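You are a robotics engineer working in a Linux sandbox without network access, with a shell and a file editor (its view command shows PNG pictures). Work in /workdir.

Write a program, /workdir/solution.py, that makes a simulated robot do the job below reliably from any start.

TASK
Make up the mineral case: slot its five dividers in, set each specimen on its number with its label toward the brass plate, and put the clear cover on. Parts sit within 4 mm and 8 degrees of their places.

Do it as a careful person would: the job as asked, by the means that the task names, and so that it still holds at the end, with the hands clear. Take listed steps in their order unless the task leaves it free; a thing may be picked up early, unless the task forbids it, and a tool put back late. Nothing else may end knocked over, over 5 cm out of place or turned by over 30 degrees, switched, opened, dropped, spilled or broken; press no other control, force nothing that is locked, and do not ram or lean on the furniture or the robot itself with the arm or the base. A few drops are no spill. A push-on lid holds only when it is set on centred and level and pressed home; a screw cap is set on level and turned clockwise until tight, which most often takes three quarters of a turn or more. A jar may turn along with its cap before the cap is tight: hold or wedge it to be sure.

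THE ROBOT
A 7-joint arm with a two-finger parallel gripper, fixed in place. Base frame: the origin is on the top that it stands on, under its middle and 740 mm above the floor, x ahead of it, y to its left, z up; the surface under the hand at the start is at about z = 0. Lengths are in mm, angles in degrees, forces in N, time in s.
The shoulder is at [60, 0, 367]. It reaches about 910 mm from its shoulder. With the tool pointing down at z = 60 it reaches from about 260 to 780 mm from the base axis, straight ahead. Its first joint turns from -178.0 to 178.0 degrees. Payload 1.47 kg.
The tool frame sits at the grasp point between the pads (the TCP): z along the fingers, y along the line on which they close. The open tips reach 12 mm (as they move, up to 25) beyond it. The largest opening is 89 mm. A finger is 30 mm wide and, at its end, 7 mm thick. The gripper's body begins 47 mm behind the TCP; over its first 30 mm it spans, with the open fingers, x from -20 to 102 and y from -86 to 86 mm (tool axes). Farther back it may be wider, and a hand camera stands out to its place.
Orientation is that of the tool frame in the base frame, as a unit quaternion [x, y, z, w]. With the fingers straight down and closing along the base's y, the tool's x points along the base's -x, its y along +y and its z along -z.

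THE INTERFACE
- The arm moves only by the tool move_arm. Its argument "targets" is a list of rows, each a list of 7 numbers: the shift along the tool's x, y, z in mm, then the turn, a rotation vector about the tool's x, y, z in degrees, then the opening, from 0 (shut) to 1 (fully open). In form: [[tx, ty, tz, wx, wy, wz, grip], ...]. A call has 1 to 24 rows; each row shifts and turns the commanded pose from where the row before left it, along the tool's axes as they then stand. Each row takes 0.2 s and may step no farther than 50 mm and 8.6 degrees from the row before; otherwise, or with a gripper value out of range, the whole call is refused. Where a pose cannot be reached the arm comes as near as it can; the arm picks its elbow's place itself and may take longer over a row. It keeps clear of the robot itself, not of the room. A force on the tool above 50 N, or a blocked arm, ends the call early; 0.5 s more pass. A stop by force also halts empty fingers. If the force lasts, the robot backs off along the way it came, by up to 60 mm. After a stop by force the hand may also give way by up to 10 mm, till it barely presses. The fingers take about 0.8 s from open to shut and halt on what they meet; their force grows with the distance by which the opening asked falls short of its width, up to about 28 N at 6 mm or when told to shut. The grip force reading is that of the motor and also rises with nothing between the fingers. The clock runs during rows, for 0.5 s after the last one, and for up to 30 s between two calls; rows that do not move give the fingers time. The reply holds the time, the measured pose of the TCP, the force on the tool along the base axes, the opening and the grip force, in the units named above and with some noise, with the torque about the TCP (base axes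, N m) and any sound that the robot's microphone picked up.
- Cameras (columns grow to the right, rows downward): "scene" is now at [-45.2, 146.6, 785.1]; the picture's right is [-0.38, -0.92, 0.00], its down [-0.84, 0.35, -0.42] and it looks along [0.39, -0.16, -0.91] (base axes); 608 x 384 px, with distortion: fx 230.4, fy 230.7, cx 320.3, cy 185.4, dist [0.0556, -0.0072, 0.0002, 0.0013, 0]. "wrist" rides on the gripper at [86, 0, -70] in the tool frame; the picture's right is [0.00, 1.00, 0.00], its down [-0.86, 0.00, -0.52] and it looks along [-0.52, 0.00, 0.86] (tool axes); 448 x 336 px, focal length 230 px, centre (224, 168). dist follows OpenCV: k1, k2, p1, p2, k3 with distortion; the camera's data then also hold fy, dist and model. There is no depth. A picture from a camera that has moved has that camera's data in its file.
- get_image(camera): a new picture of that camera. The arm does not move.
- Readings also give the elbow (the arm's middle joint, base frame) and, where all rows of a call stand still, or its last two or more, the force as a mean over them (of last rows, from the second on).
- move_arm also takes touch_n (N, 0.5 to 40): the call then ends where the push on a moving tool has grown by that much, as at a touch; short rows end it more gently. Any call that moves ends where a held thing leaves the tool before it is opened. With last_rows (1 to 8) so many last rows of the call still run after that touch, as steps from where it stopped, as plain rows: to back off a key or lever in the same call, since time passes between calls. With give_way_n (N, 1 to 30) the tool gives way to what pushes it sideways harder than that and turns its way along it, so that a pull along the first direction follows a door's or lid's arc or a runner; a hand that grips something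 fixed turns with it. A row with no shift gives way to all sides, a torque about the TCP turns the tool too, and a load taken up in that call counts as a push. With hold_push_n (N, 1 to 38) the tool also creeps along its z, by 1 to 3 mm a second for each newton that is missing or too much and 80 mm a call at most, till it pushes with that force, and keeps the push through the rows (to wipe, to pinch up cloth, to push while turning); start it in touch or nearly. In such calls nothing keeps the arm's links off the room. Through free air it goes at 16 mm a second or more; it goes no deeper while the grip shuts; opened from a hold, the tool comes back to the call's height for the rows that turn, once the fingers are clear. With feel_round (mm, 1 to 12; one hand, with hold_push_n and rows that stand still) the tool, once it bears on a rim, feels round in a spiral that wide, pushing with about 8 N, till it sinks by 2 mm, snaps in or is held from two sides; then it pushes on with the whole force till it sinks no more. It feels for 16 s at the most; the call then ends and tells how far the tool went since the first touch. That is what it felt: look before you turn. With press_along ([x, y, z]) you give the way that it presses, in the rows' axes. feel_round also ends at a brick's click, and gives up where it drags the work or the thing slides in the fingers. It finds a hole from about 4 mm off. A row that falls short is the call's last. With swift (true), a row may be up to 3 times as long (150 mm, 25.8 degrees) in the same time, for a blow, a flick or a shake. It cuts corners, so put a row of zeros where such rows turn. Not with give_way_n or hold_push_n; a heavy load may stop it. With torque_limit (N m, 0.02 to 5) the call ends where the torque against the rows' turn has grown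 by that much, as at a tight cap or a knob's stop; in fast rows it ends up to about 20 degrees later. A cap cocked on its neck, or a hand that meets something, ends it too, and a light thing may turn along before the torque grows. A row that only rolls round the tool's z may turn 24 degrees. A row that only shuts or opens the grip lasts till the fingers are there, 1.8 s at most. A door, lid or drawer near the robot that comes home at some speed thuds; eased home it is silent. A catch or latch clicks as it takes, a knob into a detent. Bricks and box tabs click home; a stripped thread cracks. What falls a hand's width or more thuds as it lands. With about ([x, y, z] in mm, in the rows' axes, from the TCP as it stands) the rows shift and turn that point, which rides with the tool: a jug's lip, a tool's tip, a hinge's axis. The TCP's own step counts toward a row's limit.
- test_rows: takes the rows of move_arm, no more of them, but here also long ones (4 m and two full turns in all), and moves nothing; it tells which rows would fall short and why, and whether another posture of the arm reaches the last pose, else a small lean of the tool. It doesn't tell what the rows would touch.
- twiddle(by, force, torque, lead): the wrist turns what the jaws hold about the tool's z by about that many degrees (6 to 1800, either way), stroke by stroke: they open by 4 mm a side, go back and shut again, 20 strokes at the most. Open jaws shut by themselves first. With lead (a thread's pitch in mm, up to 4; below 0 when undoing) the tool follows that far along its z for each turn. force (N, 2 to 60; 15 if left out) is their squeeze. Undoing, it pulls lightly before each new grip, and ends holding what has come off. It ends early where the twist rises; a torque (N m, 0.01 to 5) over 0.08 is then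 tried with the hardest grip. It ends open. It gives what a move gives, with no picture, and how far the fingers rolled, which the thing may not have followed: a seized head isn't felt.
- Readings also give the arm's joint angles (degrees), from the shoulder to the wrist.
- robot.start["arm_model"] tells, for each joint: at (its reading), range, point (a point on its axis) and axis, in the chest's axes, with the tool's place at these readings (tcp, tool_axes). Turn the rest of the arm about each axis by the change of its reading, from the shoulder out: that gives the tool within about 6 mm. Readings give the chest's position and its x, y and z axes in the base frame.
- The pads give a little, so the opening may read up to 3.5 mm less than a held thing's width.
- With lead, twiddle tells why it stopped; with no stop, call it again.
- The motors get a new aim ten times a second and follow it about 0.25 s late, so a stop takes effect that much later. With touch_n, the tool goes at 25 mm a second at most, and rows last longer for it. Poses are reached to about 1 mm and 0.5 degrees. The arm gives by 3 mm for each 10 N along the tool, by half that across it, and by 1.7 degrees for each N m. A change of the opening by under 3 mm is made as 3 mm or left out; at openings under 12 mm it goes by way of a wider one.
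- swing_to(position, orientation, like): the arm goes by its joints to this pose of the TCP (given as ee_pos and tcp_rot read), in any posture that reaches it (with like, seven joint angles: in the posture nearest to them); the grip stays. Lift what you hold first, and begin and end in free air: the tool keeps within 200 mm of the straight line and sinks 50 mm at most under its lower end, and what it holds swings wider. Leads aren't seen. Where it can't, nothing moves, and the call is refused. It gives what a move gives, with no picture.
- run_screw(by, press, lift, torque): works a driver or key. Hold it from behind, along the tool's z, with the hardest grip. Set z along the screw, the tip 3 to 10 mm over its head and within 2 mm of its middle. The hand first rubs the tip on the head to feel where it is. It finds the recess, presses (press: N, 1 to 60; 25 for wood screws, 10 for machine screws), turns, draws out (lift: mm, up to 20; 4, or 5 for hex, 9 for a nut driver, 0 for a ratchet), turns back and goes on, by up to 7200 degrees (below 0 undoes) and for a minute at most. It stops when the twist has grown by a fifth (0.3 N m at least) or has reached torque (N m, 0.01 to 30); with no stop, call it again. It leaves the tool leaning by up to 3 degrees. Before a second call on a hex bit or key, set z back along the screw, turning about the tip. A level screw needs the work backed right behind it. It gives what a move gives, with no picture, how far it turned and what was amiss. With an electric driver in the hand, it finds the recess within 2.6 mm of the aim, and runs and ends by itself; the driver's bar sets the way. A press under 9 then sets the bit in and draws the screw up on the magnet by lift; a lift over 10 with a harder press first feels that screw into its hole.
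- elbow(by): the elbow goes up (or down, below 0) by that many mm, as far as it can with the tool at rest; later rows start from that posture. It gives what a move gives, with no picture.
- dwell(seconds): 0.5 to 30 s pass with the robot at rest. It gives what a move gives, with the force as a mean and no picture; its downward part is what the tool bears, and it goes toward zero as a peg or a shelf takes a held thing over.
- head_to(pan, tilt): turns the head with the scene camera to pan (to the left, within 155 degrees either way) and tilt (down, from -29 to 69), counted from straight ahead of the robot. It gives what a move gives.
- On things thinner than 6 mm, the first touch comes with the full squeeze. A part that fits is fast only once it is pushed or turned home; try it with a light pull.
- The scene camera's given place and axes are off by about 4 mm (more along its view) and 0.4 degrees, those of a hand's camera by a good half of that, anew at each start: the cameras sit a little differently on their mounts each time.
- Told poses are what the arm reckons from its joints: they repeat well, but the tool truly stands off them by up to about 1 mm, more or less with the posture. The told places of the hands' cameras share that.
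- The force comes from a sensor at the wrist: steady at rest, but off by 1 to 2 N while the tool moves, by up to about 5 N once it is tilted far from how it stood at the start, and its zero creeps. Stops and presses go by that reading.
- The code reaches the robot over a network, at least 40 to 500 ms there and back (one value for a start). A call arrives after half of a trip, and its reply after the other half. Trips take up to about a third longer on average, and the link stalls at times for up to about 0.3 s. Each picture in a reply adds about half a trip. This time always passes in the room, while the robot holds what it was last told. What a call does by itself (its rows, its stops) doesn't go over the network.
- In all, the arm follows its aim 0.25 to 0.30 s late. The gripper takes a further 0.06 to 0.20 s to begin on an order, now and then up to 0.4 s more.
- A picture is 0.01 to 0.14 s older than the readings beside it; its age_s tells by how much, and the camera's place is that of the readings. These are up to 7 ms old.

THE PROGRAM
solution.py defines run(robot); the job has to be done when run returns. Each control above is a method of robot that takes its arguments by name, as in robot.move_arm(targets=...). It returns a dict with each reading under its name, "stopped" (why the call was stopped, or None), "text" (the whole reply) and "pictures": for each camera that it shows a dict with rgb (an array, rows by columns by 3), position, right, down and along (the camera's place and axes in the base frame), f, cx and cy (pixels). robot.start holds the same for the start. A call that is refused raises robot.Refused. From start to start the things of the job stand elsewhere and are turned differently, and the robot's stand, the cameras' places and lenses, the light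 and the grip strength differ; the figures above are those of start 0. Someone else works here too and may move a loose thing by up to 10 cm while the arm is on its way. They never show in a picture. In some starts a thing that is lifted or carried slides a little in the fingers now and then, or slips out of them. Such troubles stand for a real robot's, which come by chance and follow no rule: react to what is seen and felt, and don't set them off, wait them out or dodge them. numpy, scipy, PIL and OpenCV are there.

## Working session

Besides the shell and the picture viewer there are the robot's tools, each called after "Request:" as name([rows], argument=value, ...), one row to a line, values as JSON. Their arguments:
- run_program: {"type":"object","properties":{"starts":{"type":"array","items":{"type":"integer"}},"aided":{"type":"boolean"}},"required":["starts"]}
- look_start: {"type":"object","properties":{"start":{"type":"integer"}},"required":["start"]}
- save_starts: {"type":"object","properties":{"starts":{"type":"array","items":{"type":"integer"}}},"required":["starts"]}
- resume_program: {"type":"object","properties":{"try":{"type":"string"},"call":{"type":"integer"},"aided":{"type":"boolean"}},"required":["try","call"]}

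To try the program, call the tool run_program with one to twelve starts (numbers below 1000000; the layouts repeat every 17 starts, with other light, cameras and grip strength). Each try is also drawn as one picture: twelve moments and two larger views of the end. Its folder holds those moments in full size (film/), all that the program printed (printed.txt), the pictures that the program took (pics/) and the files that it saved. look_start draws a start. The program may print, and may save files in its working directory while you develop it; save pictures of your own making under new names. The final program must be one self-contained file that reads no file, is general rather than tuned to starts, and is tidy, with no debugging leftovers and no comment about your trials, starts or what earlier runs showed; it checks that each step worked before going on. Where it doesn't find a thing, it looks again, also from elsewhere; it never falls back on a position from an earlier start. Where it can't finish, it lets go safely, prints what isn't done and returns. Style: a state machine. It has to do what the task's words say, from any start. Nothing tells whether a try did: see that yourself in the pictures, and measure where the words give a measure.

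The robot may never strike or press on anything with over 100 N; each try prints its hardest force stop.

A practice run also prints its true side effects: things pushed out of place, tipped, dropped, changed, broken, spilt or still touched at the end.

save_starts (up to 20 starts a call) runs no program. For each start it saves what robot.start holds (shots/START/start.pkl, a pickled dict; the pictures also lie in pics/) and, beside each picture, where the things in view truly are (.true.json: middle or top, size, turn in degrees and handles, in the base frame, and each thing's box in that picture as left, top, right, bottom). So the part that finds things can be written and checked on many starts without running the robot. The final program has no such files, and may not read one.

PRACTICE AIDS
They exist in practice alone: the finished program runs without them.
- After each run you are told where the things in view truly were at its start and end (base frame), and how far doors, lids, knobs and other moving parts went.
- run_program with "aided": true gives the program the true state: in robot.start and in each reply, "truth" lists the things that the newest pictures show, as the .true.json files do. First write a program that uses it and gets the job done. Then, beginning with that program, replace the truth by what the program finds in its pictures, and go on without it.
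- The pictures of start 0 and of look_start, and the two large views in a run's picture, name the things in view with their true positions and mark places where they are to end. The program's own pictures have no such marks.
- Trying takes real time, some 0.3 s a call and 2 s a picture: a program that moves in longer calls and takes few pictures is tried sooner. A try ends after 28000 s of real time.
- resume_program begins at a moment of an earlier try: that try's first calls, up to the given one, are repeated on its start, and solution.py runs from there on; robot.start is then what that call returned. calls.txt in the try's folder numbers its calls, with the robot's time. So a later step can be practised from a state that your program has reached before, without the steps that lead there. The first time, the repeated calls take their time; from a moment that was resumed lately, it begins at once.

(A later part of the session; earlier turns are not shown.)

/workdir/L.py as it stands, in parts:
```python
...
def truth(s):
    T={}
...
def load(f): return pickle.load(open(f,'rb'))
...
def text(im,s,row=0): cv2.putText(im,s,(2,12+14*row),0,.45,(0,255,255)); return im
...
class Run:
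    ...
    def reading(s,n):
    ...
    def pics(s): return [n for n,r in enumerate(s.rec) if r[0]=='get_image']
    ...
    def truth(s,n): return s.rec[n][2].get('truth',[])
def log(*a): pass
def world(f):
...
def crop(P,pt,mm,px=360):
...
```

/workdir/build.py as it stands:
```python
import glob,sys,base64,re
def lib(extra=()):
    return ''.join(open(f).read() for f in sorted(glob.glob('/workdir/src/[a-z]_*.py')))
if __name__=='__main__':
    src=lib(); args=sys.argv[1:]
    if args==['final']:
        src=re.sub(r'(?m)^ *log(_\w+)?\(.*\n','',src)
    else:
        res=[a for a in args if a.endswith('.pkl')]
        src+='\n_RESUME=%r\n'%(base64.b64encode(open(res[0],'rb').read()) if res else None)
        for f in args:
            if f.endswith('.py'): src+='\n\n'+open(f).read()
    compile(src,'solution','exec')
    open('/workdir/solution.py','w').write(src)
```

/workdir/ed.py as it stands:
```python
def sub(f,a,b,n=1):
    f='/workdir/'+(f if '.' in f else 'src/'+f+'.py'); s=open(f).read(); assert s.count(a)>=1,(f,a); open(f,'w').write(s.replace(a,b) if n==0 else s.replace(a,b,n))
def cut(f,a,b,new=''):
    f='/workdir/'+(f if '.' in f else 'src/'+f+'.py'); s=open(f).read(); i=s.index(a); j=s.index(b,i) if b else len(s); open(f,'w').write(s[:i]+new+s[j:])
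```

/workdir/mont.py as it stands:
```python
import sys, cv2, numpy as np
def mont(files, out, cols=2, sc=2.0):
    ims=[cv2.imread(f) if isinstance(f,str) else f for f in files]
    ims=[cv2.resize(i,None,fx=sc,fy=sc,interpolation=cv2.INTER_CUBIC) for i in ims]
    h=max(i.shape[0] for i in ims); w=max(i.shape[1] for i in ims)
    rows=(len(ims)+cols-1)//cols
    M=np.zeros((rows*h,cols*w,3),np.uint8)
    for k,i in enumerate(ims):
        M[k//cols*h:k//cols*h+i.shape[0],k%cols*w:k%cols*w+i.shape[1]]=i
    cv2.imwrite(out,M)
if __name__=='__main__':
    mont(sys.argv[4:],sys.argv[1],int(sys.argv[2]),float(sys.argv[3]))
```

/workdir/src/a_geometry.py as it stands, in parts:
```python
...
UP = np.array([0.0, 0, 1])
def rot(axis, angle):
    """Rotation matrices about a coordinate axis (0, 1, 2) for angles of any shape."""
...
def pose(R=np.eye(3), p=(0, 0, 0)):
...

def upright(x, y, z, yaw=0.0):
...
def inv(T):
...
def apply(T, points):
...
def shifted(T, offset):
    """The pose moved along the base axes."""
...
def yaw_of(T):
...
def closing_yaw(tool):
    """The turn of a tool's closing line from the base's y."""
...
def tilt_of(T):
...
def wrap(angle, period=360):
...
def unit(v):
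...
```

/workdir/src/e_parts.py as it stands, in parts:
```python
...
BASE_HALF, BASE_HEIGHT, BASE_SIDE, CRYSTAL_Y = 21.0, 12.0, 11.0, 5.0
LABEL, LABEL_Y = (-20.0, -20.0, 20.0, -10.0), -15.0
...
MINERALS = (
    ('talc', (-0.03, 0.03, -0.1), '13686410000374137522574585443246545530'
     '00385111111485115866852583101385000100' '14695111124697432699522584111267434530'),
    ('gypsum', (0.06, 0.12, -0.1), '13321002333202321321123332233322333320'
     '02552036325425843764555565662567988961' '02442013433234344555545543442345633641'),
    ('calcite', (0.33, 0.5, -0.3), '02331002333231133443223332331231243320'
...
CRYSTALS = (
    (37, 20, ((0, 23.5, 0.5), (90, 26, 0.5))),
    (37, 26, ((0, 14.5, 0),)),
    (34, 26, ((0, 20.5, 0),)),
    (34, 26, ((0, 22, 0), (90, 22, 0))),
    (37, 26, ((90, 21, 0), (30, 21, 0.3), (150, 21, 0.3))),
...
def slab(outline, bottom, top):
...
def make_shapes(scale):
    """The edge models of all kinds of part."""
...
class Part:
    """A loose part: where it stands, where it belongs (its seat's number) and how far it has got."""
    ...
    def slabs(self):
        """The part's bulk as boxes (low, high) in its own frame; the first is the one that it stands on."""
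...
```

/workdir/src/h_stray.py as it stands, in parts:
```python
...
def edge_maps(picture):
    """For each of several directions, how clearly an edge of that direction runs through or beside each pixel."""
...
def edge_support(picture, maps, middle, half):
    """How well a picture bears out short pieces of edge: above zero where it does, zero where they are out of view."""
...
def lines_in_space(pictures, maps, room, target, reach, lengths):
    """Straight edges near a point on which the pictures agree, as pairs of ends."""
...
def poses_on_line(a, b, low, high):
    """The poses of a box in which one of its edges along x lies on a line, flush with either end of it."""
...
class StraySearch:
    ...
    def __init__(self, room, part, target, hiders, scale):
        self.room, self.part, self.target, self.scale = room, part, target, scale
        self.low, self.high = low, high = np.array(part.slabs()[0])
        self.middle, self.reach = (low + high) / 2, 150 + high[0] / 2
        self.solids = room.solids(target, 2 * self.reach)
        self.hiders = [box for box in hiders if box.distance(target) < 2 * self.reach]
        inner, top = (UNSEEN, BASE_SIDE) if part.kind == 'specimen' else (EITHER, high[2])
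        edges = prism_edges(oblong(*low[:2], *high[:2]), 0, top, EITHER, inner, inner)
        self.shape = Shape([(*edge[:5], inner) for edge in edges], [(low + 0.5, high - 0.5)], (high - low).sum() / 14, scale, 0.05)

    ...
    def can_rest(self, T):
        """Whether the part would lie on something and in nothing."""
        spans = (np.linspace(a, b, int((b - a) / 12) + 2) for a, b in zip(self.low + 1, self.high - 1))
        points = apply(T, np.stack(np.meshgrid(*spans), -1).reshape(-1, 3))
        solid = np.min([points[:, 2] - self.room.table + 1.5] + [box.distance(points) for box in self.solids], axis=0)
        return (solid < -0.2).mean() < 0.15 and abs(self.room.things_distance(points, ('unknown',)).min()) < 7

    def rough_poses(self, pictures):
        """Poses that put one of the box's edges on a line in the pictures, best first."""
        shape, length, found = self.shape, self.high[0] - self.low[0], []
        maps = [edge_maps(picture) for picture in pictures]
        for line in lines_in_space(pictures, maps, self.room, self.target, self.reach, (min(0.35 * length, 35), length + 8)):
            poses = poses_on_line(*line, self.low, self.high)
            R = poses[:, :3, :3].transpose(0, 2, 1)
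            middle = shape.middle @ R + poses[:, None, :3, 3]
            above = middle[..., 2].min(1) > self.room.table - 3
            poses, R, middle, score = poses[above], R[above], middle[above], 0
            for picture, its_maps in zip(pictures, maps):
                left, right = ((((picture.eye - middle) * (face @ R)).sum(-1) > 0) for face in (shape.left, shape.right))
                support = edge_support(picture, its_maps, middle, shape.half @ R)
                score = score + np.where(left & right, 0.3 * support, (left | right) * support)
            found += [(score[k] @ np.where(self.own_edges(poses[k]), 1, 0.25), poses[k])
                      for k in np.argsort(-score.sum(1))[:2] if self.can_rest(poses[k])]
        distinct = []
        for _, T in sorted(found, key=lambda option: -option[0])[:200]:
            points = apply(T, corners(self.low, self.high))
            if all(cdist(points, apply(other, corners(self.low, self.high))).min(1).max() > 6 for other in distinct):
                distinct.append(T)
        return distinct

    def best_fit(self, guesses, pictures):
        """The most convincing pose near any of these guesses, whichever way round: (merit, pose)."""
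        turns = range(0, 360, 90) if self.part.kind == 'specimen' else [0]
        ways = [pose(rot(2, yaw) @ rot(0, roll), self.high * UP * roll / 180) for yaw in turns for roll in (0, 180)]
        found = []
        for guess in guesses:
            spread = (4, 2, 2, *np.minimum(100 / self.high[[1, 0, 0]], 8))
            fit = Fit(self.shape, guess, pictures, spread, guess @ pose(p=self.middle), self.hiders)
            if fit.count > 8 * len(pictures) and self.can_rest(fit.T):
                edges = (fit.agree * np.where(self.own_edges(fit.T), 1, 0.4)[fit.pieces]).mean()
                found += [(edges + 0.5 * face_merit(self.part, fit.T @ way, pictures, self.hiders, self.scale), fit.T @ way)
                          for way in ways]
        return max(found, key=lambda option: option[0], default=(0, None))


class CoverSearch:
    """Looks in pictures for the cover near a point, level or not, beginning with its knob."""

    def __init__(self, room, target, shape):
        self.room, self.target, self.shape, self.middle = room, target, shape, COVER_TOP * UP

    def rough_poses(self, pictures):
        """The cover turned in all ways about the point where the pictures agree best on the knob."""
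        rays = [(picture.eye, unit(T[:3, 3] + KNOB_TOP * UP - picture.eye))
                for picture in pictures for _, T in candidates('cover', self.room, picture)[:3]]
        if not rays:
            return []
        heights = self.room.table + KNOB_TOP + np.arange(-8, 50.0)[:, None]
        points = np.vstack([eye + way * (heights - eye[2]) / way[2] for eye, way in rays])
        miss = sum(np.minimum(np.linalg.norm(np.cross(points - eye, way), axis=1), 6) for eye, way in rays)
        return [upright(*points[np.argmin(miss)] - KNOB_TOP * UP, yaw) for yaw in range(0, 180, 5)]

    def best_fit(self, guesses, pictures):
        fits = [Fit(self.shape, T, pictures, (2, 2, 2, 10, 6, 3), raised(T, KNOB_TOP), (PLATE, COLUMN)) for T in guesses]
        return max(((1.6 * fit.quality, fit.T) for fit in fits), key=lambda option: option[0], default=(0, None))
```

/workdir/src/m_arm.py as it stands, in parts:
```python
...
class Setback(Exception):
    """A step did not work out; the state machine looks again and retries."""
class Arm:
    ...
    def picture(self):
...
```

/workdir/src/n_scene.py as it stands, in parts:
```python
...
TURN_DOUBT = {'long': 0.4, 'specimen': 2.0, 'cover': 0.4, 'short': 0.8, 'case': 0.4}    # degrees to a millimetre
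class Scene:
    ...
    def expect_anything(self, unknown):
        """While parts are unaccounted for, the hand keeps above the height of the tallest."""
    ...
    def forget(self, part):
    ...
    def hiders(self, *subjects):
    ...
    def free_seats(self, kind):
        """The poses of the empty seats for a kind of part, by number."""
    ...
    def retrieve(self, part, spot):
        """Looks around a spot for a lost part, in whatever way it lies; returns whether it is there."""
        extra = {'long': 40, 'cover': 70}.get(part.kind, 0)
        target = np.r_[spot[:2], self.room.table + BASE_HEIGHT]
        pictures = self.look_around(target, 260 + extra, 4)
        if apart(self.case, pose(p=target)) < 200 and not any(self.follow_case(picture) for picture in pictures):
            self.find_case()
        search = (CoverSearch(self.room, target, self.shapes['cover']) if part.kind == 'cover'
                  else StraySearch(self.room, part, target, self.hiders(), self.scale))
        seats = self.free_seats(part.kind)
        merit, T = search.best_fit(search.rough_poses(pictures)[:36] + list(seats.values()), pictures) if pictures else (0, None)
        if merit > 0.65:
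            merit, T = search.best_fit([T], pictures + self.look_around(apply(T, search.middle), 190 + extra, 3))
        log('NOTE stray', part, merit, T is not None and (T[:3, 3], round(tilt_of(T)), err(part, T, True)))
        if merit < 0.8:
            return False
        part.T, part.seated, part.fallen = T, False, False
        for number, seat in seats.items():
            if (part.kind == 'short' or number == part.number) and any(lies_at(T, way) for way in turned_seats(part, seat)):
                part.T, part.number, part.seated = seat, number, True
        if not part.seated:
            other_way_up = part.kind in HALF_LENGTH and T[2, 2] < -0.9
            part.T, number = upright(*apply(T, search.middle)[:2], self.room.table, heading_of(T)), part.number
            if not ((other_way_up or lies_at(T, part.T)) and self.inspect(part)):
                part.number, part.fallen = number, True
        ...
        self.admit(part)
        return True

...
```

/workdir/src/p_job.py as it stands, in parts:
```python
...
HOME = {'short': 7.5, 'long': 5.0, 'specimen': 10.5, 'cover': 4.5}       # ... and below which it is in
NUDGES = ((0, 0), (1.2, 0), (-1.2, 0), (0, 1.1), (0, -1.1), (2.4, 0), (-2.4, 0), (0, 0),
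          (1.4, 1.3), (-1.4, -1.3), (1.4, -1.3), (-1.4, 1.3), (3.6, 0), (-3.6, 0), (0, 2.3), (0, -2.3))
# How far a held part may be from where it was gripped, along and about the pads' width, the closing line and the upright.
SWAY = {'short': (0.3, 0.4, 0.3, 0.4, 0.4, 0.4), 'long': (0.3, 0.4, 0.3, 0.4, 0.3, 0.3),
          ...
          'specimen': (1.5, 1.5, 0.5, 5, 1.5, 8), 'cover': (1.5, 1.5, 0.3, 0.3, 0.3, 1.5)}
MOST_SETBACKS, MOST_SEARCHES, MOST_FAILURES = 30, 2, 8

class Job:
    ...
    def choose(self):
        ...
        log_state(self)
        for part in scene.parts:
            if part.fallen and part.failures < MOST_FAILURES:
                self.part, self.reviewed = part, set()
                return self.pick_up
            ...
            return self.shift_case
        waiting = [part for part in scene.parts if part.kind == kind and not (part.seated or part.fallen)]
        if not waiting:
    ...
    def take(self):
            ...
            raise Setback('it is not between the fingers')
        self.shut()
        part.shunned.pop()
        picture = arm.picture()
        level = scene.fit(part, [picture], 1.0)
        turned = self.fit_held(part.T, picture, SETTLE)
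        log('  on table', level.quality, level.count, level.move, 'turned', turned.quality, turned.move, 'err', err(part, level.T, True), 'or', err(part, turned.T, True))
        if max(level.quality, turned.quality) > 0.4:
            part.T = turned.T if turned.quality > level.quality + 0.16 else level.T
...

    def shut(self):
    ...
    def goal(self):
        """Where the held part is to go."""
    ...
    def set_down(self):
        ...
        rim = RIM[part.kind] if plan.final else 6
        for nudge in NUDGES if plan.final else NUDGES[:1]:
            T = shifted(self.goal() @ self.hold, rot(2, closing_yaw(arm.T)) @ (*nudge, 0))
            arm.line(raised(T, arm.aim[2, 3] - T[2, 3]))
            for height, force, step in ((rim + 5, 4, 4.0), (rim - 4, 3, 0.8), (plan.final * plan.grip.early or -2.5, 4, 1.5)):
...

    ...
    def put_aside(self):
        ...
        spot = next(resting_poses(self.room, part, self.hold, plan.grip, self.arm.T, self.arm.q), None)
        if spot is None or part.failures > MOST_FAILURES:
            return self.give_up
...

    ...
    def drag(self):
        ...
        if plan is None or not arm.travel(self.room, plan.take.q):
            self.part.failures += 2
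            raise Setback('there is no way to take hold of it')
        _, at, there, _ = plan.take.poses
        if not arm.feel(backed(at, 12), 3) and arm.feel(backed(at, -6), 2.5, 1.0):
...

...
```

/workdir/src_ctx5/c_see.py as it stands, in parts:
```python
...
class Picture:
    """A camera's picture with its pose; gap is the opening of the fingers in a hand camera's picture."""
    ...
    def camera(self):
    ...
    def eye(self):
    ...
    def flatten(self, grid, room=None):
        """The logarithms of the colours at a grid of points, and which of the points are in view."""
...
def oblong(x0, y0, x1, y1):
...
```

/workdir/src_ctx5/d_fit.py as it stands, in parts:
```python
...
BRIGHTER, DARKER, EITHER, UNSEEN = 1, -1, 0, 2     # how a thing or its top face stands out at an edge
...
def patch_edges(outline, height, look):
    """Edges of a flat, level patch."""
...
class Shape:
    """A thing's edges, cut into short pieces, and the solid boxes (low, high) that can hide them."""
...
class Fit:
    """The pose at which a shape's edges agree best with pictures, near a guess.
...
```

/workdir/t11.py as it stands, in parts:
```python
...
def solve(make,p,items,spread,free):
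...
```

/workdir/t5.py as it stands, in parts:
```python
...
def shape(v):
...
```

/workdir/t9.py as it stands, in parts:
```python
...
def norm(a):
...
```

```bash
cd /workdir && cat > E.py <<'E'
from L import *
_R={}
def events(run):
    """closed-loop stray searches of specimens: (run, first call, note call, mineral)"""
    R=_R.setdefault(run,None) or Run(run); _R[run]=R; out=[]; start=0
    for l in R.log.split('\n'):
        m=re.match(r'\[(\d+)\] STATE retrieve',l)
        if m: start=int(m[1])
        m=re.match(r'\[(\d+)\] NOTE stray (specimen (\d+))?',l)
        if m:
            if m[2]: out.append((run,start,int(m[1]),int(m[3])-1))
            start=int(m[1])
    return out
def pack(ev):
    run,a,b,num=ev; R=_R[run]; ns=[n for n in R.pics() if a<n<=b]
    t=[t for n in ns for t in R.truth(n) if MINERALS[num][0] in t['name']]
    if not t or len(ns)<3: return None
    return dict(ev=ev,state=R.d+'/state%04d.pkl'%max(k for k in R.states if k<=a),pics=[(R.rec[n][2]['pictures']['wrist'],R.mount,R.reading(n)['finger_gap']) for n in ns],truth=t[0])
def setup(D):
    S,_=world(D['state']); S.lost=[]; S.shapes=make_shapes(S.scale); num=D['ev'][3]
    for p in S.parts[:]:
        if p.kind=='specimen' and p.number==num: S.forget(p)
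    p=Part('specimen',None); p.number=num; S.expect_anything(True)
    return S,p,[Picture(*x) for x in D['pics']]
if __name__=='__main__':
    import os
    out=load('events.pkl') if os.path.exists('events.pkl') else []
    for run in sys.argv[1:]:
        seen=[]
        for ev in events(run):
            D=pack(ev)
            if D is None: continue
            c=np.array(D['truth']['centre']); case=load(D['state'])['case']; l=apply(inv(case),c)
            if abs(l[0])>160 or abs(l[1])>100 or sum(np.abs(c-s).max()<3 for s in seen)>1: continue
            seen.append(c); out.append(D); print(len(out)-1,ev,np.round(l),D['truth']['tilt'],round(wrap(D['truth']['yaw']-yaw_of(case))),len(D['pics']))
        _R.clear()
    pickle.dump(out,open('events.pkl','wb'))
E
rm -f events.pkl; python3 E.py 034_start139 034_start140 034_start154 034_start155
```

```text
0 ('034_start139', 283, 298, 9) [ 95. -26.  30.] 22 4 7
1 ('034_start139', 547, 562, 9) [ 95. -26.  30.] 22 4 7
2 ('034_start139', 590, 604, 4) [-95.  24.  25.] 0 -180 7
3 ('034_start139', 604, 618, 4) [-95.  24.  25.] 0 -180 7
4 ('034_start139', 1252, 1267, 2) [-97.  28.  31.] 29 1 7
5 ('034_start139', 1267, 1281, 2) [-97.  28.  31.] 29 1 7
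6 ('034_start140', 301, 316, 2) [-47. -24.  36.] 41 -56 7
7 ('034_start140', 435, 450, 1) [-109.   18.   40.] 9 116 7
8 ('034_start140', 518, 533, 5) [34. 95. 17.] 116 -50 7
9 ('034_start154', 274, 289, 8) [-27. -11.  49.] 46 75 7
10 ('034_start154', 435, 450, 3) [-20.   4.  50.] 32 -27 7
11 ('034_start154', 542, 557, 9) [-99. 100.  12.] 132 155 7
12 ('034_start154', 631, 646, 4) [23. 17. 49.] 38 -64 7
13 ('034_start155', 290, 306, 2) [-110.  -15.   39.] 9 -3 7
14 ('034_start155', 507, 522, 5) [22. 10. 50.] 37 160 7
15 ('034_start155', 589, 604, 0) [15. -3. 51.] 45 123 7
16 ('034_start155', 789, 804, 0) [15. -4. 51.] 45 123 7
```

```bash
cd /workdir && cat > v5.py <<'E'
from E import *
EV=load('events.pkl'); ims=[]
for i in map(int,sys.argv[1:]):
    S,p,P=setup(EV[i])
    ims+=[text(crop(x,EV[i]['truth']['centre'],110,220),str(i)) for x in P[:6]]
mont(ims,'view/a.png',6,1)
E
python3 v5.py 0 2 4 15
```

```text
(no output)
```

View /workdir/view/a.png

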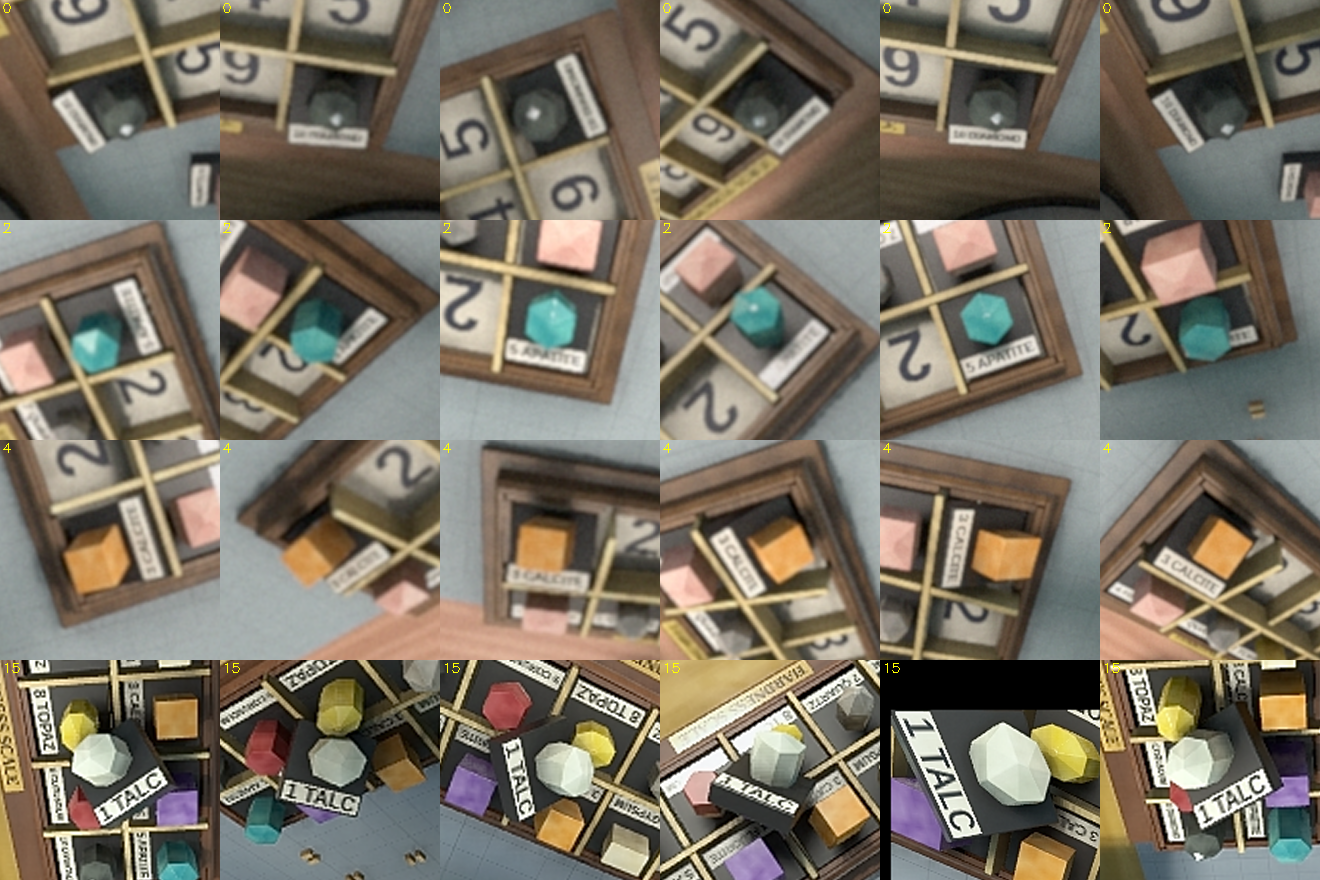

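```bash
cd /workdir && cp -r src src_ctx6 && cat > e_.py <<'E'
from ed import *
sub('h_stray','''        self.low, self.high = low, high = np.array(part.slabs()[0])
        self.middle, self.reach = (low + high) / 2, 150 + high[0] / 2
''','''        self.low, self.high = low, high = np.array(part.slabs()[0])
        self.middle, self.reach = (low + high) / 2, 150 + high[0] / 2
        turns = range(0, 360, 90) if part.kind == 'specimen' else [0]
        self.ways_round = [pose(rot(2, yaw) @ rot(0, roll), high * UP * roll / 180) for yaw in turns for roll in (0, 180)]
''')
sub('h_stray','''        spans = (np.linspace(a, b, int((b - a) / 12) + 2) for a, b in zip(self.low + 1, self.high - 1))
''','''        spans = (np.linspace(a + 1, b - 1, int((b - a - 2) / 12) + 2) for a, b in zip(*self.part.slabs()[0]))
''')
sub('h_stray','''        turns = range(0, 360, 90) if self.part.kind == 'specimen' else [0]
        ways = [pose(rot(2, yaw) @ rot(0, roll), self.high * UP * roll / 180) for yaw in turns for roll in (0, 180)]
        found = []
        for guess in guesses:
            spread = (4, 2, 2, *np.minimum(100 / self.high[[1, 0, 0]], 8))
            fit = Fit(self.shape, guess, pictures, spread, guess @ pose(p=self.middle), self.hiders)
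''','''        spread, found = (4, 2, 2, *np.minimum(200 / (self.high - self.low)[[1, 0, 0]], 8)), []
        for guess in guesses:
            fit = Fit(self.shape, guess, pictures, spread, guess @ pose(p=(self.low + self.high) / 2), self.hiders)
''')
sub('h_stray','for way in ways]','for way in self.ways_round]')
sub('h_stray','''class CoverSearch:''','''class LabelSearch(StraySearch):
    """Looks for a specimen that lies face up by its label, which stands out even where the dark base does not."""

    def __init__(self, room, part, target, hiders, scale):
        super().__init__(room, part, target, hiders, scale)
        self.low, self.high = np.array(slab(LABEL, BASE_HEIGHT, BASE_HEIGHT))
        self.shape = Shape(patch_edges(oblong(*LABEL), BASE_HEIGHT, BRIGHTER), (), 4, scale)
        self.ways_round = [np.eye(4), upright(0, 2 * LABEL_Y, 0, 180)]

    def own_edges(self, T):
        return np.ones(len(self.shape.middle), bool)


class CoverSearch:''')
E
python3 e_.py; cat > t51.py <<'E'
from E import *
EV=load('events.pkl'); sel=list(map(int,sys.argv[2:]))
for i,D in enumerate(EV):
    if i%2!=int(sys.argv[1]) or sel and i not in sel: continue
    S,p,P=setup(D); far=P[:4]; t=D['truth']
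    A=0;b=0
    for x in far:
        d=x.camera[:3,:3]@unit(np.array([0,-.1,1])); M=np.eye(3)-np.outer(d,d); A=A+M; b=b+M@x.eye
    target=np.linalg.solve(A,b); out=[]
    for C in (StraySearch,LabelSearch):
        X=C(S.room,p,target,S.hiders(),S.scale); t0=time.time()
        H=X.rough_poses(far)[:36]+list(S.free_seats('specimen').values())
        F=[X.best_fit([T],far) for T in H]
        off=lambda T:99 if T is None else np.linalg.norm(apply(T,(0,0,CRYSTALS[p.number][0]/2))-t['centre'])+abs(tilt_of(T)-t['tilt'])/3
        good=[(m,k) for k,(m,T) in enumerate(F) if off(T)<8]; bad=[m for m,T in F if off(T)>=8]
        m,T=max(F,key=lambda f:f[0]); m2,T2=X.best_fit([T],P) if T is not None else (0,None)
        out+=['rank',min([k for _,k in good],default=None),'good %.2f bad %.2f'%(max(good,default=(0,))[0],max(bad,default=0)),'then %.2f off %.1f |'%(m2,off(T2))]
    print(i,t['tilt'],round(np.linalg.norm(target-t['centre'])),*out,flush=True)
E
cat > r51.sh <<'E'
(python3 t51.py 0 $@ > /tmp/o0 & python3 t51.py 1 $@ > /tmp/o1; wait); sort -n /tmp/o0 /tmp/o1 | sed 's/  */ /g'
E
bash r51.sh
```

```text
0 22 19 rank None good 0.00 bad 0.62 then 0.36 off 14.5 | rank 0 good 1.27 bad 0.61 then 1.34 off 2.3 |
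1 22 19 rank 20 good 0.72 bad 0.73 then 0.81 off 7.0 | rank 0 good 1.25 bad 0.85 then 1.34 off 2.0 |
2 0 42 rank 4 good 0.50 bad 0.60 then 0.81 off 8.6 | rank None good 0.00 bad 0.80 then 0.00 off 99.0 |
3 0 140 rank 9 good 0.46 bad 0.68 then 0.69 off 18.6 | rank 1 good 1.11 bad 0.56 then 1.12 off 2.1 |
4 29 47 rank 6 good 0.78 bad 0.62 then 0.85 off 5.6 | rank None good 0.00 bad 0.67 then 0.68 off 167.6 |
5 29 120 rank 1 good 0.67 bad 0.68 then 0.61 off 11.7 | rank 4 good 1.08 bad 0.69 then 1.27 off 2.8 |
6 41 29 rank 15 good 1.12 bad 0.56 then 1.26 off 0.8 | rank 0 good 1.37 bad 0.91 then 1.39 off 1.5 |
7 9 56 rank 1 good 1.28 bad 0.72 then 1.34 off 1.3 | rank 0 good 1.46 bad 0.79 then 1.47 off 0.9 |
8 116 115 rank 0 good 1.28 bad 0.58 then 1.21 off 1.8 | rank None good 0.00 bad 0.75 then 0.00 off 99.0 |
9 46 42 rank 14 good 1.02 bad 0.62 then 1.16 off 1.0 | rank 5 good 1.28 bad 0.74 then 1.34 off 1.4 |
10 32 43 rank 25 good 0.95 bad 0.64 then 0.92 off 0.5 | rank None good 0.00 bad 0.85 then 0.00 off 99.0 |
11 132 63 rank 0 good 1.32 bad 0.91 then 1.30 off 1.8 | rank None good 0.00 bad 0.78 then 0.53 off 127.9 |
12 38 65 rank 19 good 1.21 bad 0.73 then 1.21 off 0.8 | rank 0 good 1.43 bad 0.70 then 1.45 off 1.7 |
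13 9 61 rank 18 good 0.95 bad 0.74 then 1.07 off 0.7 | rank 0 good 1.42 bad 0.90 then 1.42 off 1.1 |
14 37 49 rank 1 good 1.14 bad 0.63 then 1.22 off 1.4 | rank 1 good 1.37 bad 0.91 then 1.44 off 1.1 |
15 45 45 rank None good 0.00 bad 0.64 then 0.41 off 129.2 | rank 0 good 1.57 bad 0.90 then 1.53 off 1.6 |
16 45 47 rank 17 good 1.28 bad 0.80 then 1.35 off 2.5 | rank 0 good 1.57 bad 0.91 then 1.57 off 2.0 |
```

```bash
cd /workdir && cat > t52.py <<'E'
from E import *
EV=load('events.pkl')
for i in map(int,sys.argv[1:]):
    D=EV[i]; S,p,P=setup(D); far=P[:4]; t=D['truth']; target=np.r_[t['centre'][:2],S.room.table+12]
    X=LabelSearch(S.room,p,target,S.hiders(),S.scale)
    best=(0,None)
    for az in range(0,360,20):
        R=rot(2,az)@rot(0,t['tilt'])@rot(2,-az)
        y=min(np.arange(0,360,1.),key=lambda y:abs(wrap(yaw_of(pose(R@rot(2,y)))-t['yaw']))); R=R@rot(2,y)
        T=pose(R,t['centre']-R[:,2]*CRYSTALS[p.number][0]/2); best=max(best,X.best_fit([T],far),key=lambda b:b[0])
    m,T=best; print(i,'true merit',m,'rest',T is not None and X.can_rest(T))
    if T is None: continue
    maps=[edge_maps(x) for x in far]
    for a,b in lines_in_space(far,maps,S.room,target,X.reach,(14,48)):
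        l=apply(inv(T),np.array([a,b]))
        if np.abs(l.mean(0)-(0,-15,12)).max()<12: print('   ',np.round(l).astype(int).tolist())
E
python3 t52.py 2 4 10
```

```text
2 true merit 1.0772890485599813 rest True
    [[-18, -20, 12], [19, -20, 14]]
    [[2, -20, 11], [-18, -21, 12]]
    [[-18, -20, 12], [18, -21, 11]]
    [[0, -19, 5], [-18, -18, 4]]
    [[6, -22, 15], [-14, -22, 16]]
    [[18, -21, 13], [-18, -21, 12]]
    [[-21, -20, 12], [18, -21, 11]]
    [[19, -8, 15], [3, -10, 11]]
    [[4, -18, 3], [-11, -18, 3]]
    [[20, -21, 13], [-20, -21, 12]]
    [[-21, -21, 12], [18, -21, 11]]
    [[18, -8, 9], [0, -10, 16]]
    [[20, -23, 8], [-18, -23, 7]]
    [[3, -21, 11], [-17, -21, 9]]
4 true merit 1.1489999972569869 rest True
    [[21, -10, 14], [-21, -10, 14]]
    [[25, -24, 11], [-22, -24, 11]]
    [[-20, -21, 14], [21, -21, 12]]
    [[-8, -7, 18], [10, -7, 18]]
    [[-9, -9, 16], [9, -9, 16]]
    [[21, -22, 12], [-21, -22, 12]]
    [[20, -9, 11], [-16, -9, 14]]
    [[-9, -25, 7], [24, -27, 3]]
    [[23, -24, 9], [-3, -23, 6]]
    [[-21, -24, 11], [20, -23, 9]]
    [[18, -9, 11], [4, -9, 12]]
    [[-15, -10, 14], [3, -10, 14]]
    [[11, -22, 13], [-10, -21, 14]]
    [[18, -10, 12], [-21, -10, 14]]
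    [[-18, -21, 12], [19, -20, 12]]
    [[20, -24, 7], [-4, -23, 13]]
    [[22, -22, 7], [-22, -22, 0]]
    [[-12, -8, 18], [8, -8, 18]]
10 true merit 0.7963625344040065 rest True
    [[6, -11, 3], [-17, -11, 2]]
    [[15, -10, 2], [-22, -11, 3]]
    [[7, -9, 4], [-24, -10, 2]]
```

```bash
cd /workdir && sed -n 14,78p src/c_see.py
```

```text
class Picture:
    """A camera's picture with its pose; gap is the opening of the fingers in a hand camera's picture."""

    def __init__(self, data, mount=np.eye(4), gap=None):
        self.data, self.gap = data, gap
        right, along = unit(np.asarray(data['right'], float)), unit(np.asarray(data['along'], float))
        axes = Rotation.from_matrix(np.stack([right, data['down'], along], 1)).as_matrix()
        self.told = pose(axes, data['position'])
        self.mount = mount
        self.rgb = np.asarray(data['rgb'], np.float32)
        self.log = np.log(self.rgb + 6)
        self.free = np.ones(self.rgb.shape[:2], np.uint8)
        if gap is not None:
            for side in (1, -1):
                for low, high in FINGER_BOXES:
                    box = (corners(low, high) + (0, gap / 2, tip_reach(gap))) * (1, side, 1)
                    outline = self.pixels(apply(inv(CAMERA_IN_TOOL @ mount), box))
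                    cv2.fillConvexPoly(self.free, cv2.convexHull(np.int32(np.round(outline))), 0)
            self.free = cv2.erode(self.free, np.ones((5, 5), np.uint8))

    @property
    def camera(self):
        return self.told @ self.mount

    @property
    def eye(self):
        return self.camera[:3, 3]

    def pixels(self, local):
        """Pixel coordinates of points in the camera's own axes."""
        data = self.data
        depth = np.maximum(local[..., 2], 1.0)
        x, y = local[..., 0] / depth, local[..., 1] / depth
        if 'dist' in data:
            k1, k2, p1, p2, k3 = data['dist']
            r2 = np.minimum(x * x + y * y, 4)
            gain = 1 + r2 * (k1 + r2 * (k2 + r2 * k3))
            x, y = x * gain + 2 * p1 * x * y + p2 * (r2 + 2 * x * x), y * gain + p1 * (r2 + 2 * y * y) + 2 * p2 * x * y
        return np.stack([data['cx'] + data['f'] * x, data['cy'] + data.get('fy', data['f']) * y], -1) - 0.5

    def project(self, points):
        return self.pixels(apply(inv(self.camera), points))

    def sample(self, image, uv, border=cv2.BORDER_REPLICATE, method=cv2.INTER_LINEAR):
        flat = np.clip(uv.reshape(-1, uv.shape[-2], 2), -1e4, 1e4).astype(np.float32)
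        out = cv2.remap(image, flat[..., 0], flat[..., 1], method, borderMode=border)
        return out.reshape(uv.shape[:-1] + image.shape[2:])

    def shows(self, uv):
        return self.sample(self.free, uv, cv2.BORDER_CONSTANT) > 0

    def covers(self, points, room):
        """Which points are in plain view."""
        ahead = (points - self.eye) @ self.camera[:3, 2] > 30
        return ahead & self.shows(self.project(points)) & ~room.hidden(self.eye, points)

    def flatten(self, grid, room=None):
        """The logarithms of the colours at a grid of points, and which of the points are in view."""
        uv = self.project(grid)
        seen = self.shows(uv)
        if room is not None:
            seen &= ~room.hidden(self.eye, grid)
        return self.sample(self.log, uv), seen
```

```bash
cd /workdir && cat > e_.py <<'E'
from ed import *
cut('h_stray','''    def rough_poses(self, pictures):
        """Poses that put one''','''        distinct = []''','''    def support(self, poses, picture, maps):
        """How well a picture bears out each piece of edge at each of many poses."""
        shape, R = self.shape, poses[:, :3, :3].transpose(0, 2, 1)
        middle = shape.middle @ R + poses[:, None, :3, 3]
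        left, right = ((((picture.eye - middle) * (face @ R)).sum(-1) > 0) for face in (shape.left, shape.right))
        return edge_support(picture, maps, middle, shape.half @ R) * np.where(left & right, 0.3, left | right)

    def rough_poses(self, pictures):
        """Poses that put one of the box's edges on a line in the pictures, best first."""
        length, found = self.high[0] - self.low[0], []
        maps = [edge_maps(picture) for picture in pictures]
        for line in lines_in_space(pictures, maps, self.room, self.target, self.reach, (min(0.35 * length, 35), length + 8)):
            poses = poses_on_line(*line, self.low, self.high)
            poses = poses[(poses[:, 2, :3] @ self.shape.middle.T).min(1) + poses[:, 2, 3] > self.room.table - 3]
            if len(poses):
                score = sum(self.support(poses, picture, its_maps) for picture, its_maps in zip(pictures, maps))
                found += [(score[k] @ np.where(self.own_edges(poses[k]), 1, 0.25), poses[k])
                          for k in np.argsort(-score.sum(1))[:2] if self.can_rest(poses[k])]
''')
sub('h_stray','''        return np.ones(len(self.shape.middle), bool)
''','''        return np.ones(len(self.shape.middle), bool)

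    def support(self, poses, picture, maps):
        """Also counts how much whiter than the base beside the crystal the label is."""
        spots = np.array([(x, y, BASE_HEIGHT) for x in (-17, -6, 6, 17) for y in (-18, -12)]
                         + [(x, y, BASE_HEIGHT) for x in (-17, 17) for y in (-7, -1, 8, 17)])
        colour, seen = picture.flatten(spots @ poses[:, :3, :3].transpose(0, 2, 1) + poses[:, None, :3, 3])
        contrast = np.percentile(colour[:, :8].min(2), 25, axis=1) - np.percentile(colour[:, 8:].max(2), 65, axis=1)
        facing = ((picture.eye - poses[:, :3, 3]) * poses[:, :3, 2]).sum(1) > 0
        return super().support(poses, picture, maps) + 0.2 * (np.clip(contrast, 0, 1) * seen.all(1) * facing)[:, None]
''')
E
python3 e_.py; sed -i 's/for C in (StraySearch,LabelSearch)/for C in (LabelSearch,)/' t51.py; bash r51.sh
```

```text
0 22 19 rank 0 good 1.27 bad 0.66 then 1.34 off 2.3 |
1 22 19 rank 0 good 1.26 bad 0.85 then 1.34 off 2.0 |
2 0 42 rank 0 good 1.09 bad 0.80 then 1.18 off 2.5 |
3 0 140 rank 0 good 1.12 bad 0.75 then 1.12 off 2.1 |
4 29 47 rank 0 good 1.15 bad 0.70 then 1.29 off 4.0 |
5 29 120 rank 0 good 1.08 bad 0.69 then 1.27 off 2.8 |
6 41 29 rank 0 good 1.37 bad 0.88 then 1.39 off 1.5 |
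7 9 56 rank 0 good 1.46 bad 0.87 then 1.47 off 0.9 |
8 116 115 rank None good 0.00 bad 0.69 then 0.00 off 99.0 |
9 46 42 rank 0 good 1.28 bad 0.94 then 1.34 off 1.4 |
10 32 43 rank None good 0.00 bad 0.85 then 0.00 off 99.0 |
11 132 63 rank None good 0.00 bad 0.78 then 0.53 off 127.9 |
12 38 65 rank 0 good 1.43 bad 0.70 then 1.45 off 1.7 |
13 9 61 rank 0 good 1.42 bad 0.86 then 1.42 off 1.1 |
14 37 49 rank 0 good 1.37 bad 0.92 then 1.44 off 1.1 |
15 45 45 rank 0 good 1.57 bad 0.84 then 1.53 off 1.6 |
16 45 47 rank 0 good 1.57 bad 0.91 then 1.57 off 2.0 |
```

```bash
cd /workdir && cat > e_.py <<'E'
from ed import *
sub('h_stray','''seen.all(1) * facing)[:, None]
''','''seen.all(1) * facing)[:, None]

    def best_fit(self, guesses, pictures):
        """Four edges are more easily matched by chance than those of a box, so their fit counts for less."""
        merit, T = super().best_fit(guesses, pictures)
        return merit - 0.15, T
''')
cut('n_scene','''        search = (CoverSearch(''','''        if merit > 0.65:''','''        kinds = [StraySearch] + [LabelSearch] * (part.kind == 'specimen')
        searches = ([CoverSearch(self.room, target, self.shapes['cover'])] if part.kind == 'cover'
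                    else [kind(self.room, part, target, self.hiders(), self.scale) for kind in kinds])
        seats = self.free_seats(part.kind)
        finds = [(*search.best_fit(search.rough_poses(pictures)[:36] + list(seats.values()), pictures), search)
                 for search in searches if pictures]
        merit, T, search = max(finds, key=lambda find: find[0], default=(0, None, None))
''')
sub('p_job','''        self.shut()
        part.shunned.pop()
        picture = arm.picture()
''','''        self.shut()
        if self.plan.final and part.failures < 2 and abs(arm.gap - grip.width * scene.scale) > 1.3:
            part.failures += 1
            raise Setback('it sits askew between the fingers')
        part.shunned.pop()
        picture = arm.picture()
''')
cut('p_job','NUDGES = ','# How far a held part','''# Shifts along the pads' width and the closing line, and turns, that are tried one by one with a part that catches.
NUDGES = ((0, 0, 0), (1.2, 0, 0), (-1.2, 0, 0), (0, 1.1, 0), (0, -1.1, 0), (2.4, 0, 0), (-2.4, 0, 0), (0, 0, 1.6), (0, 0, -1.6),
          (1.4, 1.3, 0), (-1.4, -1.3, 0), (1.4, -1.3, 0), (-1.4, 1.3, 0), (3.6, 0, 0), (-3.6, 0, 0), (0, 2.3, 0), (0, -2.3, 0))
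''')
sub('p_job','''        for nudge in NUDGES if plan.final else NUDGES[:1]:
            T = shifted(self.goal() @ self.hold, rot(2, closing_yaw(arm.T)) @ (*nudge, 0))
''','''        for *nudge, turn in NUDGES if plan.final else NUDGES[:1]:
            at = self.goal() @ upright(0, 0, 0, turn * TURN_DOUBT[part.kind])
            T = shifted(at @ self.hold, rot(2, closing_yaw(arm.T)) @ (*nudge, 0))
''')
E
python3 e_.py; grep -h "  closed" runs/02[5-9]*/log.txt runs/03*/log.txt | awk '{d=$3-$4; if (d>0.7||d<-0.7) print $3,$4}' | sort | uniq -c | sort -k3n | tr '\n' ';'; cat src/b_room.py
```

```text
      4 0.00 3.00;      3 0.00 12.00;      1 0.00 18.00;      1 18.90 18.00;      1 2.10 18.00;      7 22.10 21.40;      1 0.00 22;      1 23.80 23;      1 20.40 28;      1 20.60 28;      1 20.80 28;      1 21.10 28;      1 23.20 28;      1 25.20 28;      1 26.00 28;      1 26.50 28;      1 30.00 28;      2 22.40 28;      4 21.20 28;      5 21.60 28;      1 42.80 42.00;      1 44.80 42.00;      1 45.20 42.00;      1 49.60 42.00;

# ---------------------------------------------------------------- keeping clear of things

OWN_MARGIN = 17.0       # what the arm keeps from the robot's own stand
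ROOM_MARGIN = 12.0      # ... and from the walls and the leaflet
WALL_SIDE, WALL_BACK, BENCH_FRONT = 600.0, 378.0, -420.0    # from the middle of the mat
LEAFLET_FOOT, LEAFLET_SLOPE, LEAFLET_RATIO = 178.0, 61.5, 0.74
PEGS = [(x, y) for x in (-90, -30, 30, 90) for y in (65, 125)] + [(-100, 18), (100, 18)]    # the mat's divider stands


class Box:
    def __init__(self, T, low, high):
        low, high = np.asarray(low, float), np.asarray(high, float)
        self.T, self.half = T @ pose(p=(low + high) / 2), (high - low) / 2
        extent = np.abs(self.T[:3, :3]) @ self.half
        self.low, self.high = self.T[:3, 3] - extent, self.T[:3, 3] + extent

    def distance(self, points):
        d = np.abs((points - self.T[:3, 3]) @ self.T[:3, :3]) - self.half
        return np.linalg.norm(np.maximum(d, 0), axis=-1) + np.minimum(d.max(-1), 0)

    def hides(self, eye, points):
        """Which points lie behind the box as seen from the eye."""
        back = inv(self.T)
        start = apply(back, eye)
        ray = apply(back, points) - start
        ray = np.where(np.abs(ray) < 1e-6, 1e-6, ray)
        a, b = (-self.half - start) / ray, (self.half - start) / ray
        enter, leave = np.minimum(a, b).max(-1), np.maximum(a, b).min(-1)
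        return (enter < leave) & (enter < 1) & (leave > 0)


PLATE = Box(np.eye(4), (-135, -135, 70), (135, 195, 100))
COLUMN = Box(np.eye(4), (10, -55, 100), (110, 55, 420))


def post_distance(points, x, y, top, radius):
    above = np.maximum(points[..., 2] - top, 0)
    return np.sqrt((points[..., 0] - x) ** 2 + (points[..., 1] - y) ** 2 + above ** 2) - radius


def stand_distance(points):
    return np.minimum(PLATE.distance(points), post_distance(points, SHOULDER[0], 0, SHOULDER[2], 50))


def pole_distance(points):
    return post_distance(points, -100, 160, 850, 32)


class Room:
    """The bench with its walls and leaflet, and the loose things on it as lists of boxes by name.

    slack is extra room left to the walls and the leaflet while their places are known only roughly.
    """

    def __init__(self, bench):
        self.bench, self.slack, self.things = bench, 60.0, {}
        self.pegs = []
        self.set_leaflet(bench @ upright(0, LEAFLET_FOOT, 0), 420)

    @property
    def table(self):
        return self.bench[2, 3]

    def set_pegs(self):
        self.pegs = [Box(self.bench @ upright(x, y, 0), (-9, -9, 0), (9, 9, 6)) for x, y in PEGS]

    def set_leaflet(self, foot, width):
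        board = foot @ pose(rot(0, LEAFLET_SLOPE))
        self.leaflet = Box(board, (-width / 2, 0, -200), (width / 2, LEAFLET_RATIO * width, 0))

    def fixed_distance(self, points):
        local = apply(inv(self.bench), points)
        walls = np.minimum(WALL_SIDE - np.abs(local[..., 0]), WALL_BACK - local[..., 1])
        return np.minimum(walls, self.leaflet.distance(points)) - self.slack

    def on_bench(self, points, inset=0.0):
        """Which points lie over the open top of the bench."""
        level = np.concatenate([points[..., :2], np.full(points.shape[:-1] + (1,), self.table + 5)], -1)
        return ((self.fixed_distance(level) + self.slack > inset) & (np.hypot(points[..., 0], points[..., 1]) > 115)
                & (apply(inv(self.bench), points)[..., 1] > BENCH_FRONT + inset))

    def things_distance(self, points, ignore=()):
        """Distance to the nearest loose thing or the table, exact up to 40 mm."""
        nearest = points[..., 2] - self.table
        low = nearest < 125
        close = points[low]
        if len(close):
            best, first, last = nearest[low], close.min(0) - 40, close.max(0) + 40
            for name, boxes in [('pegs', self.pegs), *self.things.items()]:
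                for box in () if name in ignore else boxes:
                    if (box.low < last).all() and (box.high > first).all():
                        best = np.minimum(best, box.distance(close))
            nearest[low] = best
        return nearest

    def solids(self, around, reach):
        """The boxes near a point that things fill entirely."""
        return [box for name, boxes in self.things.items() if name != 'unknown'
                for box in (boxes if name == 'case' else boxes[:1]) if box.distance(around) < reach]

    def hand_clearance(self, R, p, gap, margin, ignore=(), load=None):
        """Room to spare around the hand and its load at tool poses; margin is asked from loose things."""
        spheres = hand_spheres(round(gap * 2) / 2)
        points = np.einsum('nij,mj->nmi', R, spheres[:, :3]) + p[:, None]
        spare = np.minimum(np.minimum(stand_distance(points), pole_distance(points)) - OWN_MARGIN,
                           self.fixed_distance(points) - ROOM_MARGIN)
        spare = (np.minimum(spare, self.things_distance(points, ignore) - margin) - spheres[:, 3]).min(1)
        if load is not None:
            points = np.einsum('nij,mj->nmi', R, load) + p[:, None]
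            loose = self.things_distance(points, ignore)
            hard = np.minimum(stand_distance(points), self.fixed_distance(points))
            spare = np.minimum(spare, np.minimum(loose - margin, hard - min(margin, 3)).min(1))
        return spare

    def clearance_at(self, T, gap, margin, ignore=(), load=None):
        return self.hand_clearance(T[None, :3, :3], T[None, :3, 3], gap, margin, ignore, load)[0]

    def arm_clearance(self, q):
        R, p = link_frames(q)
        link = ARM_SPHERES[:, 0].astype(int)
        points = np.einsum('nmij,mj->nmi', R[:, link], ARM_SPHERES[:, 1:4]) + p[:, link]
        spare = np.minimum(self.fixed_distance(points) - ROOM_MARGIN, points[..., 2] - self.table - 72)
        spare = np.minimum(spare, pole_distance(points) - OWN_MARGIN)
        near = points[:, ARM_NEAR_HAND:]
        spare[:, ARM_NEAR_HAND:] = np.minimum(spare[:, ARM_NEAR_HAND:], stand_distance(near) - OWN_MARGIN)
        spare = (spare - ARM_SPHERES[:, 4]).min(1)
        for wrist, housing, least in WRIST_TO_SHOULDER:
            spare = np.minimum(spare, np.linalg.norm(p[:, 4] + R[:, 4] @ wrist - p[:, 1] - R[:, 1] @ housing, axis=1) - least)
        return spare

    def hidden(self, eye, points):
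        return PLATE.hides(eye, points) | COLUMN.hides(eye, points) | self.leaflet.hides(eye, points)

    def posture(self, poses, near=None):
        """The easiest posture for the first pose from which the others are reached too: (cost, angles) or None."""
        q = postures(poses[0])
        if not len(q):
            return None
        cost = strain(q) + (0 if near is None else np.abs(q - near).sum(1) / 250)
        best = np.argsort(cost)[:90]
        q, cost = q[best], cost[best]
        spare = self.arm_clearance(q)
        q, cost, spare = q[spare > 0], cost[spare > 0], spare[spare > 0]
        if not len(q):
            return None
        now = q
        for T in poses[1:]:
            now, reached = follow(now, T)
            reached &= ((now > LIMITS[:, 0] + 2) & (now < LIMITS[:, 1] - 2)).all(1)
            spare = np.minimum(spare, np.where(reached, self.arm_clearance(now), -1))
            cost = np.maximum(cost, strain(now))
        cost = np.where(spare > 0, cost + np.maximum(0, 20 - spare) / 8, np.inf)
        best = np.argmin(cost)
        return (cost[best], q[best]) if np.isfinite(cost[best]) else None

    def leg_is_clear(self, a, b, gap, load, ups):
        """Whether the straight way in the joints between two postures is free and keeps a load upright.

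        ups are the directions in the tool's axes that point up before and after the whole way. Only near the
        two ends may the arm be as close to things as it is there.
        """
        q = np.linspace(a, b, int(np.abs(b - a).max() / 2.0) + 3)
        R, p = (frames[:, 7] for frames in link_frames(q))
        if load is not None and cdist(R[:, 2], ups).min(1).max() > max(0.21, 0.8 * cdist(ups, ups).max()):
            return False
        travel = np.r_[0, np.cumsum(np.linalg.norm(np.diff(p, axis=0), axis=1))]

        def enough(spare, wanted):
            leaving = min(spare[0], wanted) - 1.5 + travel / 8
            arriving = min(spare[-1], wanted) - 1.5 + (travel[-1] - travel) / 8
            return (spare >= np.minimum(np.minimum(leaving, arriving), wanted)).all()

        return enough(self.arm_clearance(q), 10) and enough(self.hand_clearance(R, p, gap, 8, load=load), 6)

    def waypoints(self, start, goal, gap, load, spread, rng):
        """Free postures scattered by about spread millimetres along the way from start to goal."""
        A, B = tool_pose(start), tool_pose(goal)
        for share in np.clip(np.linspace(-0.3, 1.3, 28), 0, 1):
            q = start + share * (goal - start)
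            q[1:6] += rng.random() * min(1, spread / 200) * (EASY_POSTURE - q[1:6])
            T = tool_pose(q)
            up = T[:3, :3] @ (A[2, :3] + share * (B[2, :3] - A[2, :3]))
            T[:3, :3] = Rotation.align_vectors([UP], [up])[0].as_matrix() @ T[:3, :3]
            place = T[:3, 3] + rng.random() * (A[:3, 3] + share * (B[:3, 3] - A[:3, 3]) - T[:3, 3])
            to_middle = apply(self.bench, (0, -40, 0))[:2] - place[:2]
            outward = unit(place[:2] - SHOULDER[:2]) * max(0, 340 - np.linalg.norm(place[:2] - SHOULDER[:2]))
            pull = rng.random() * np.clip(outward + 0.5 * rng.random() * to_middle, -2 * spread, 2 * spread)
            T[:3, 3] = place + np.r_[pull + rng.normal(0, spread / 4, 2), rng.random() * spread]
            q, reached = follow(q + rng.normal(0, spread / 12, 7), T)
            if (reached[0] and (q > LIMITS[:, 0] + 3).all() and (q < LIMITS[:, 1] - 3).all()
                    and self.arm_clearance(q)[0] > 0 and self.clearance_at(T, gap, 8, load=load) > 0):
                yield q[0]

    def route(self, start, goal, gap, load=None, variant=0, spreads=(30, 60, 120, 200, 300, 300)):
        """Postures to pass on the way from start to goal, the goal included; None if no way is found."""
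        A, B = tool_pose(start), tool_pose(goal)
        if self.clearance_at(B, gap, 0, load=load) < 0:
            return None
        rng, ups = np.random.default_rng(variant), np.array([A[2, :3], B[2, :3]])
        nodes, clear = [start, goal], {(0, 1): False} if variant else {}
        for spread in (0, *spreads):
            nodes += self.waypoints(start, goal, gap, load, spread, rng) if spread else []
            height = link_frames(nodes)[1][:, 7, 2] * (0.02 if load is None else 0.15)
            costs = 25 + cdist(nodes, nodes) + height + height[:, None]
            for (i, j), free in clear.items():
                costs[i, j] = costs[j, i] = costs[i, j] * free
            for _ in range(250):
                way, following = [0], dijkstra(costs, indices=1, return_predecessors=True)[1]
                if following[0] < 0:
                    break
                while way[-1] != 1:
                    i, j = sorted((way[-1], following[way[-1]]))
                    if (i, j) not in clear:
                        clear[i, j] = self.leg_is_clear(nodes[i], nodes[j], gap, load, ups)
                    if not clear[i, j]:
                        costs[i, j] = costs[j, i] = 0
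                        break
                    way.append(following[way[-1]])
                else:
                    return [nodes[k] for k in way[1:]]
        return None
```

```bash
cd /workdir && grep "  closed 2[0-3]... 28" runs/*/log.txt | cut -c6-8 | sort | uniq -c | tr '\n' ' '; cat > e_.py <<'E'
from ed import *
sub('p_job','''        for part in scene.parts:
            if part.fallen and part.failures < MOST_FAILURES:
''','''        loose = [part for part in scene.parts if not part.seated and part.failures < MOST_FAILURES]
        for part in loose:
            if part.fallen:
''')
sub('p_job','''[part for part in scene.parts if part.kind == kind and not (part.seated or part.fallen)]''','''[part for part in loose if part.kind == kind]''')
sub('p_job','''        part.failures += 1
        part.shunned.append(plan.grip)
''','''        part.failures += 2
        part.shunned.append(plan.grip)
''')
sub('p_job','part.failures > MOST_FAILURES:','part.failures > 2 * MOST_FAILURES:')
sub('p_job','30, 2, 8','30, 2, 10')
E
python3 e_.py; python3 build.py devwrap.py
```

```text
     16 025 
```

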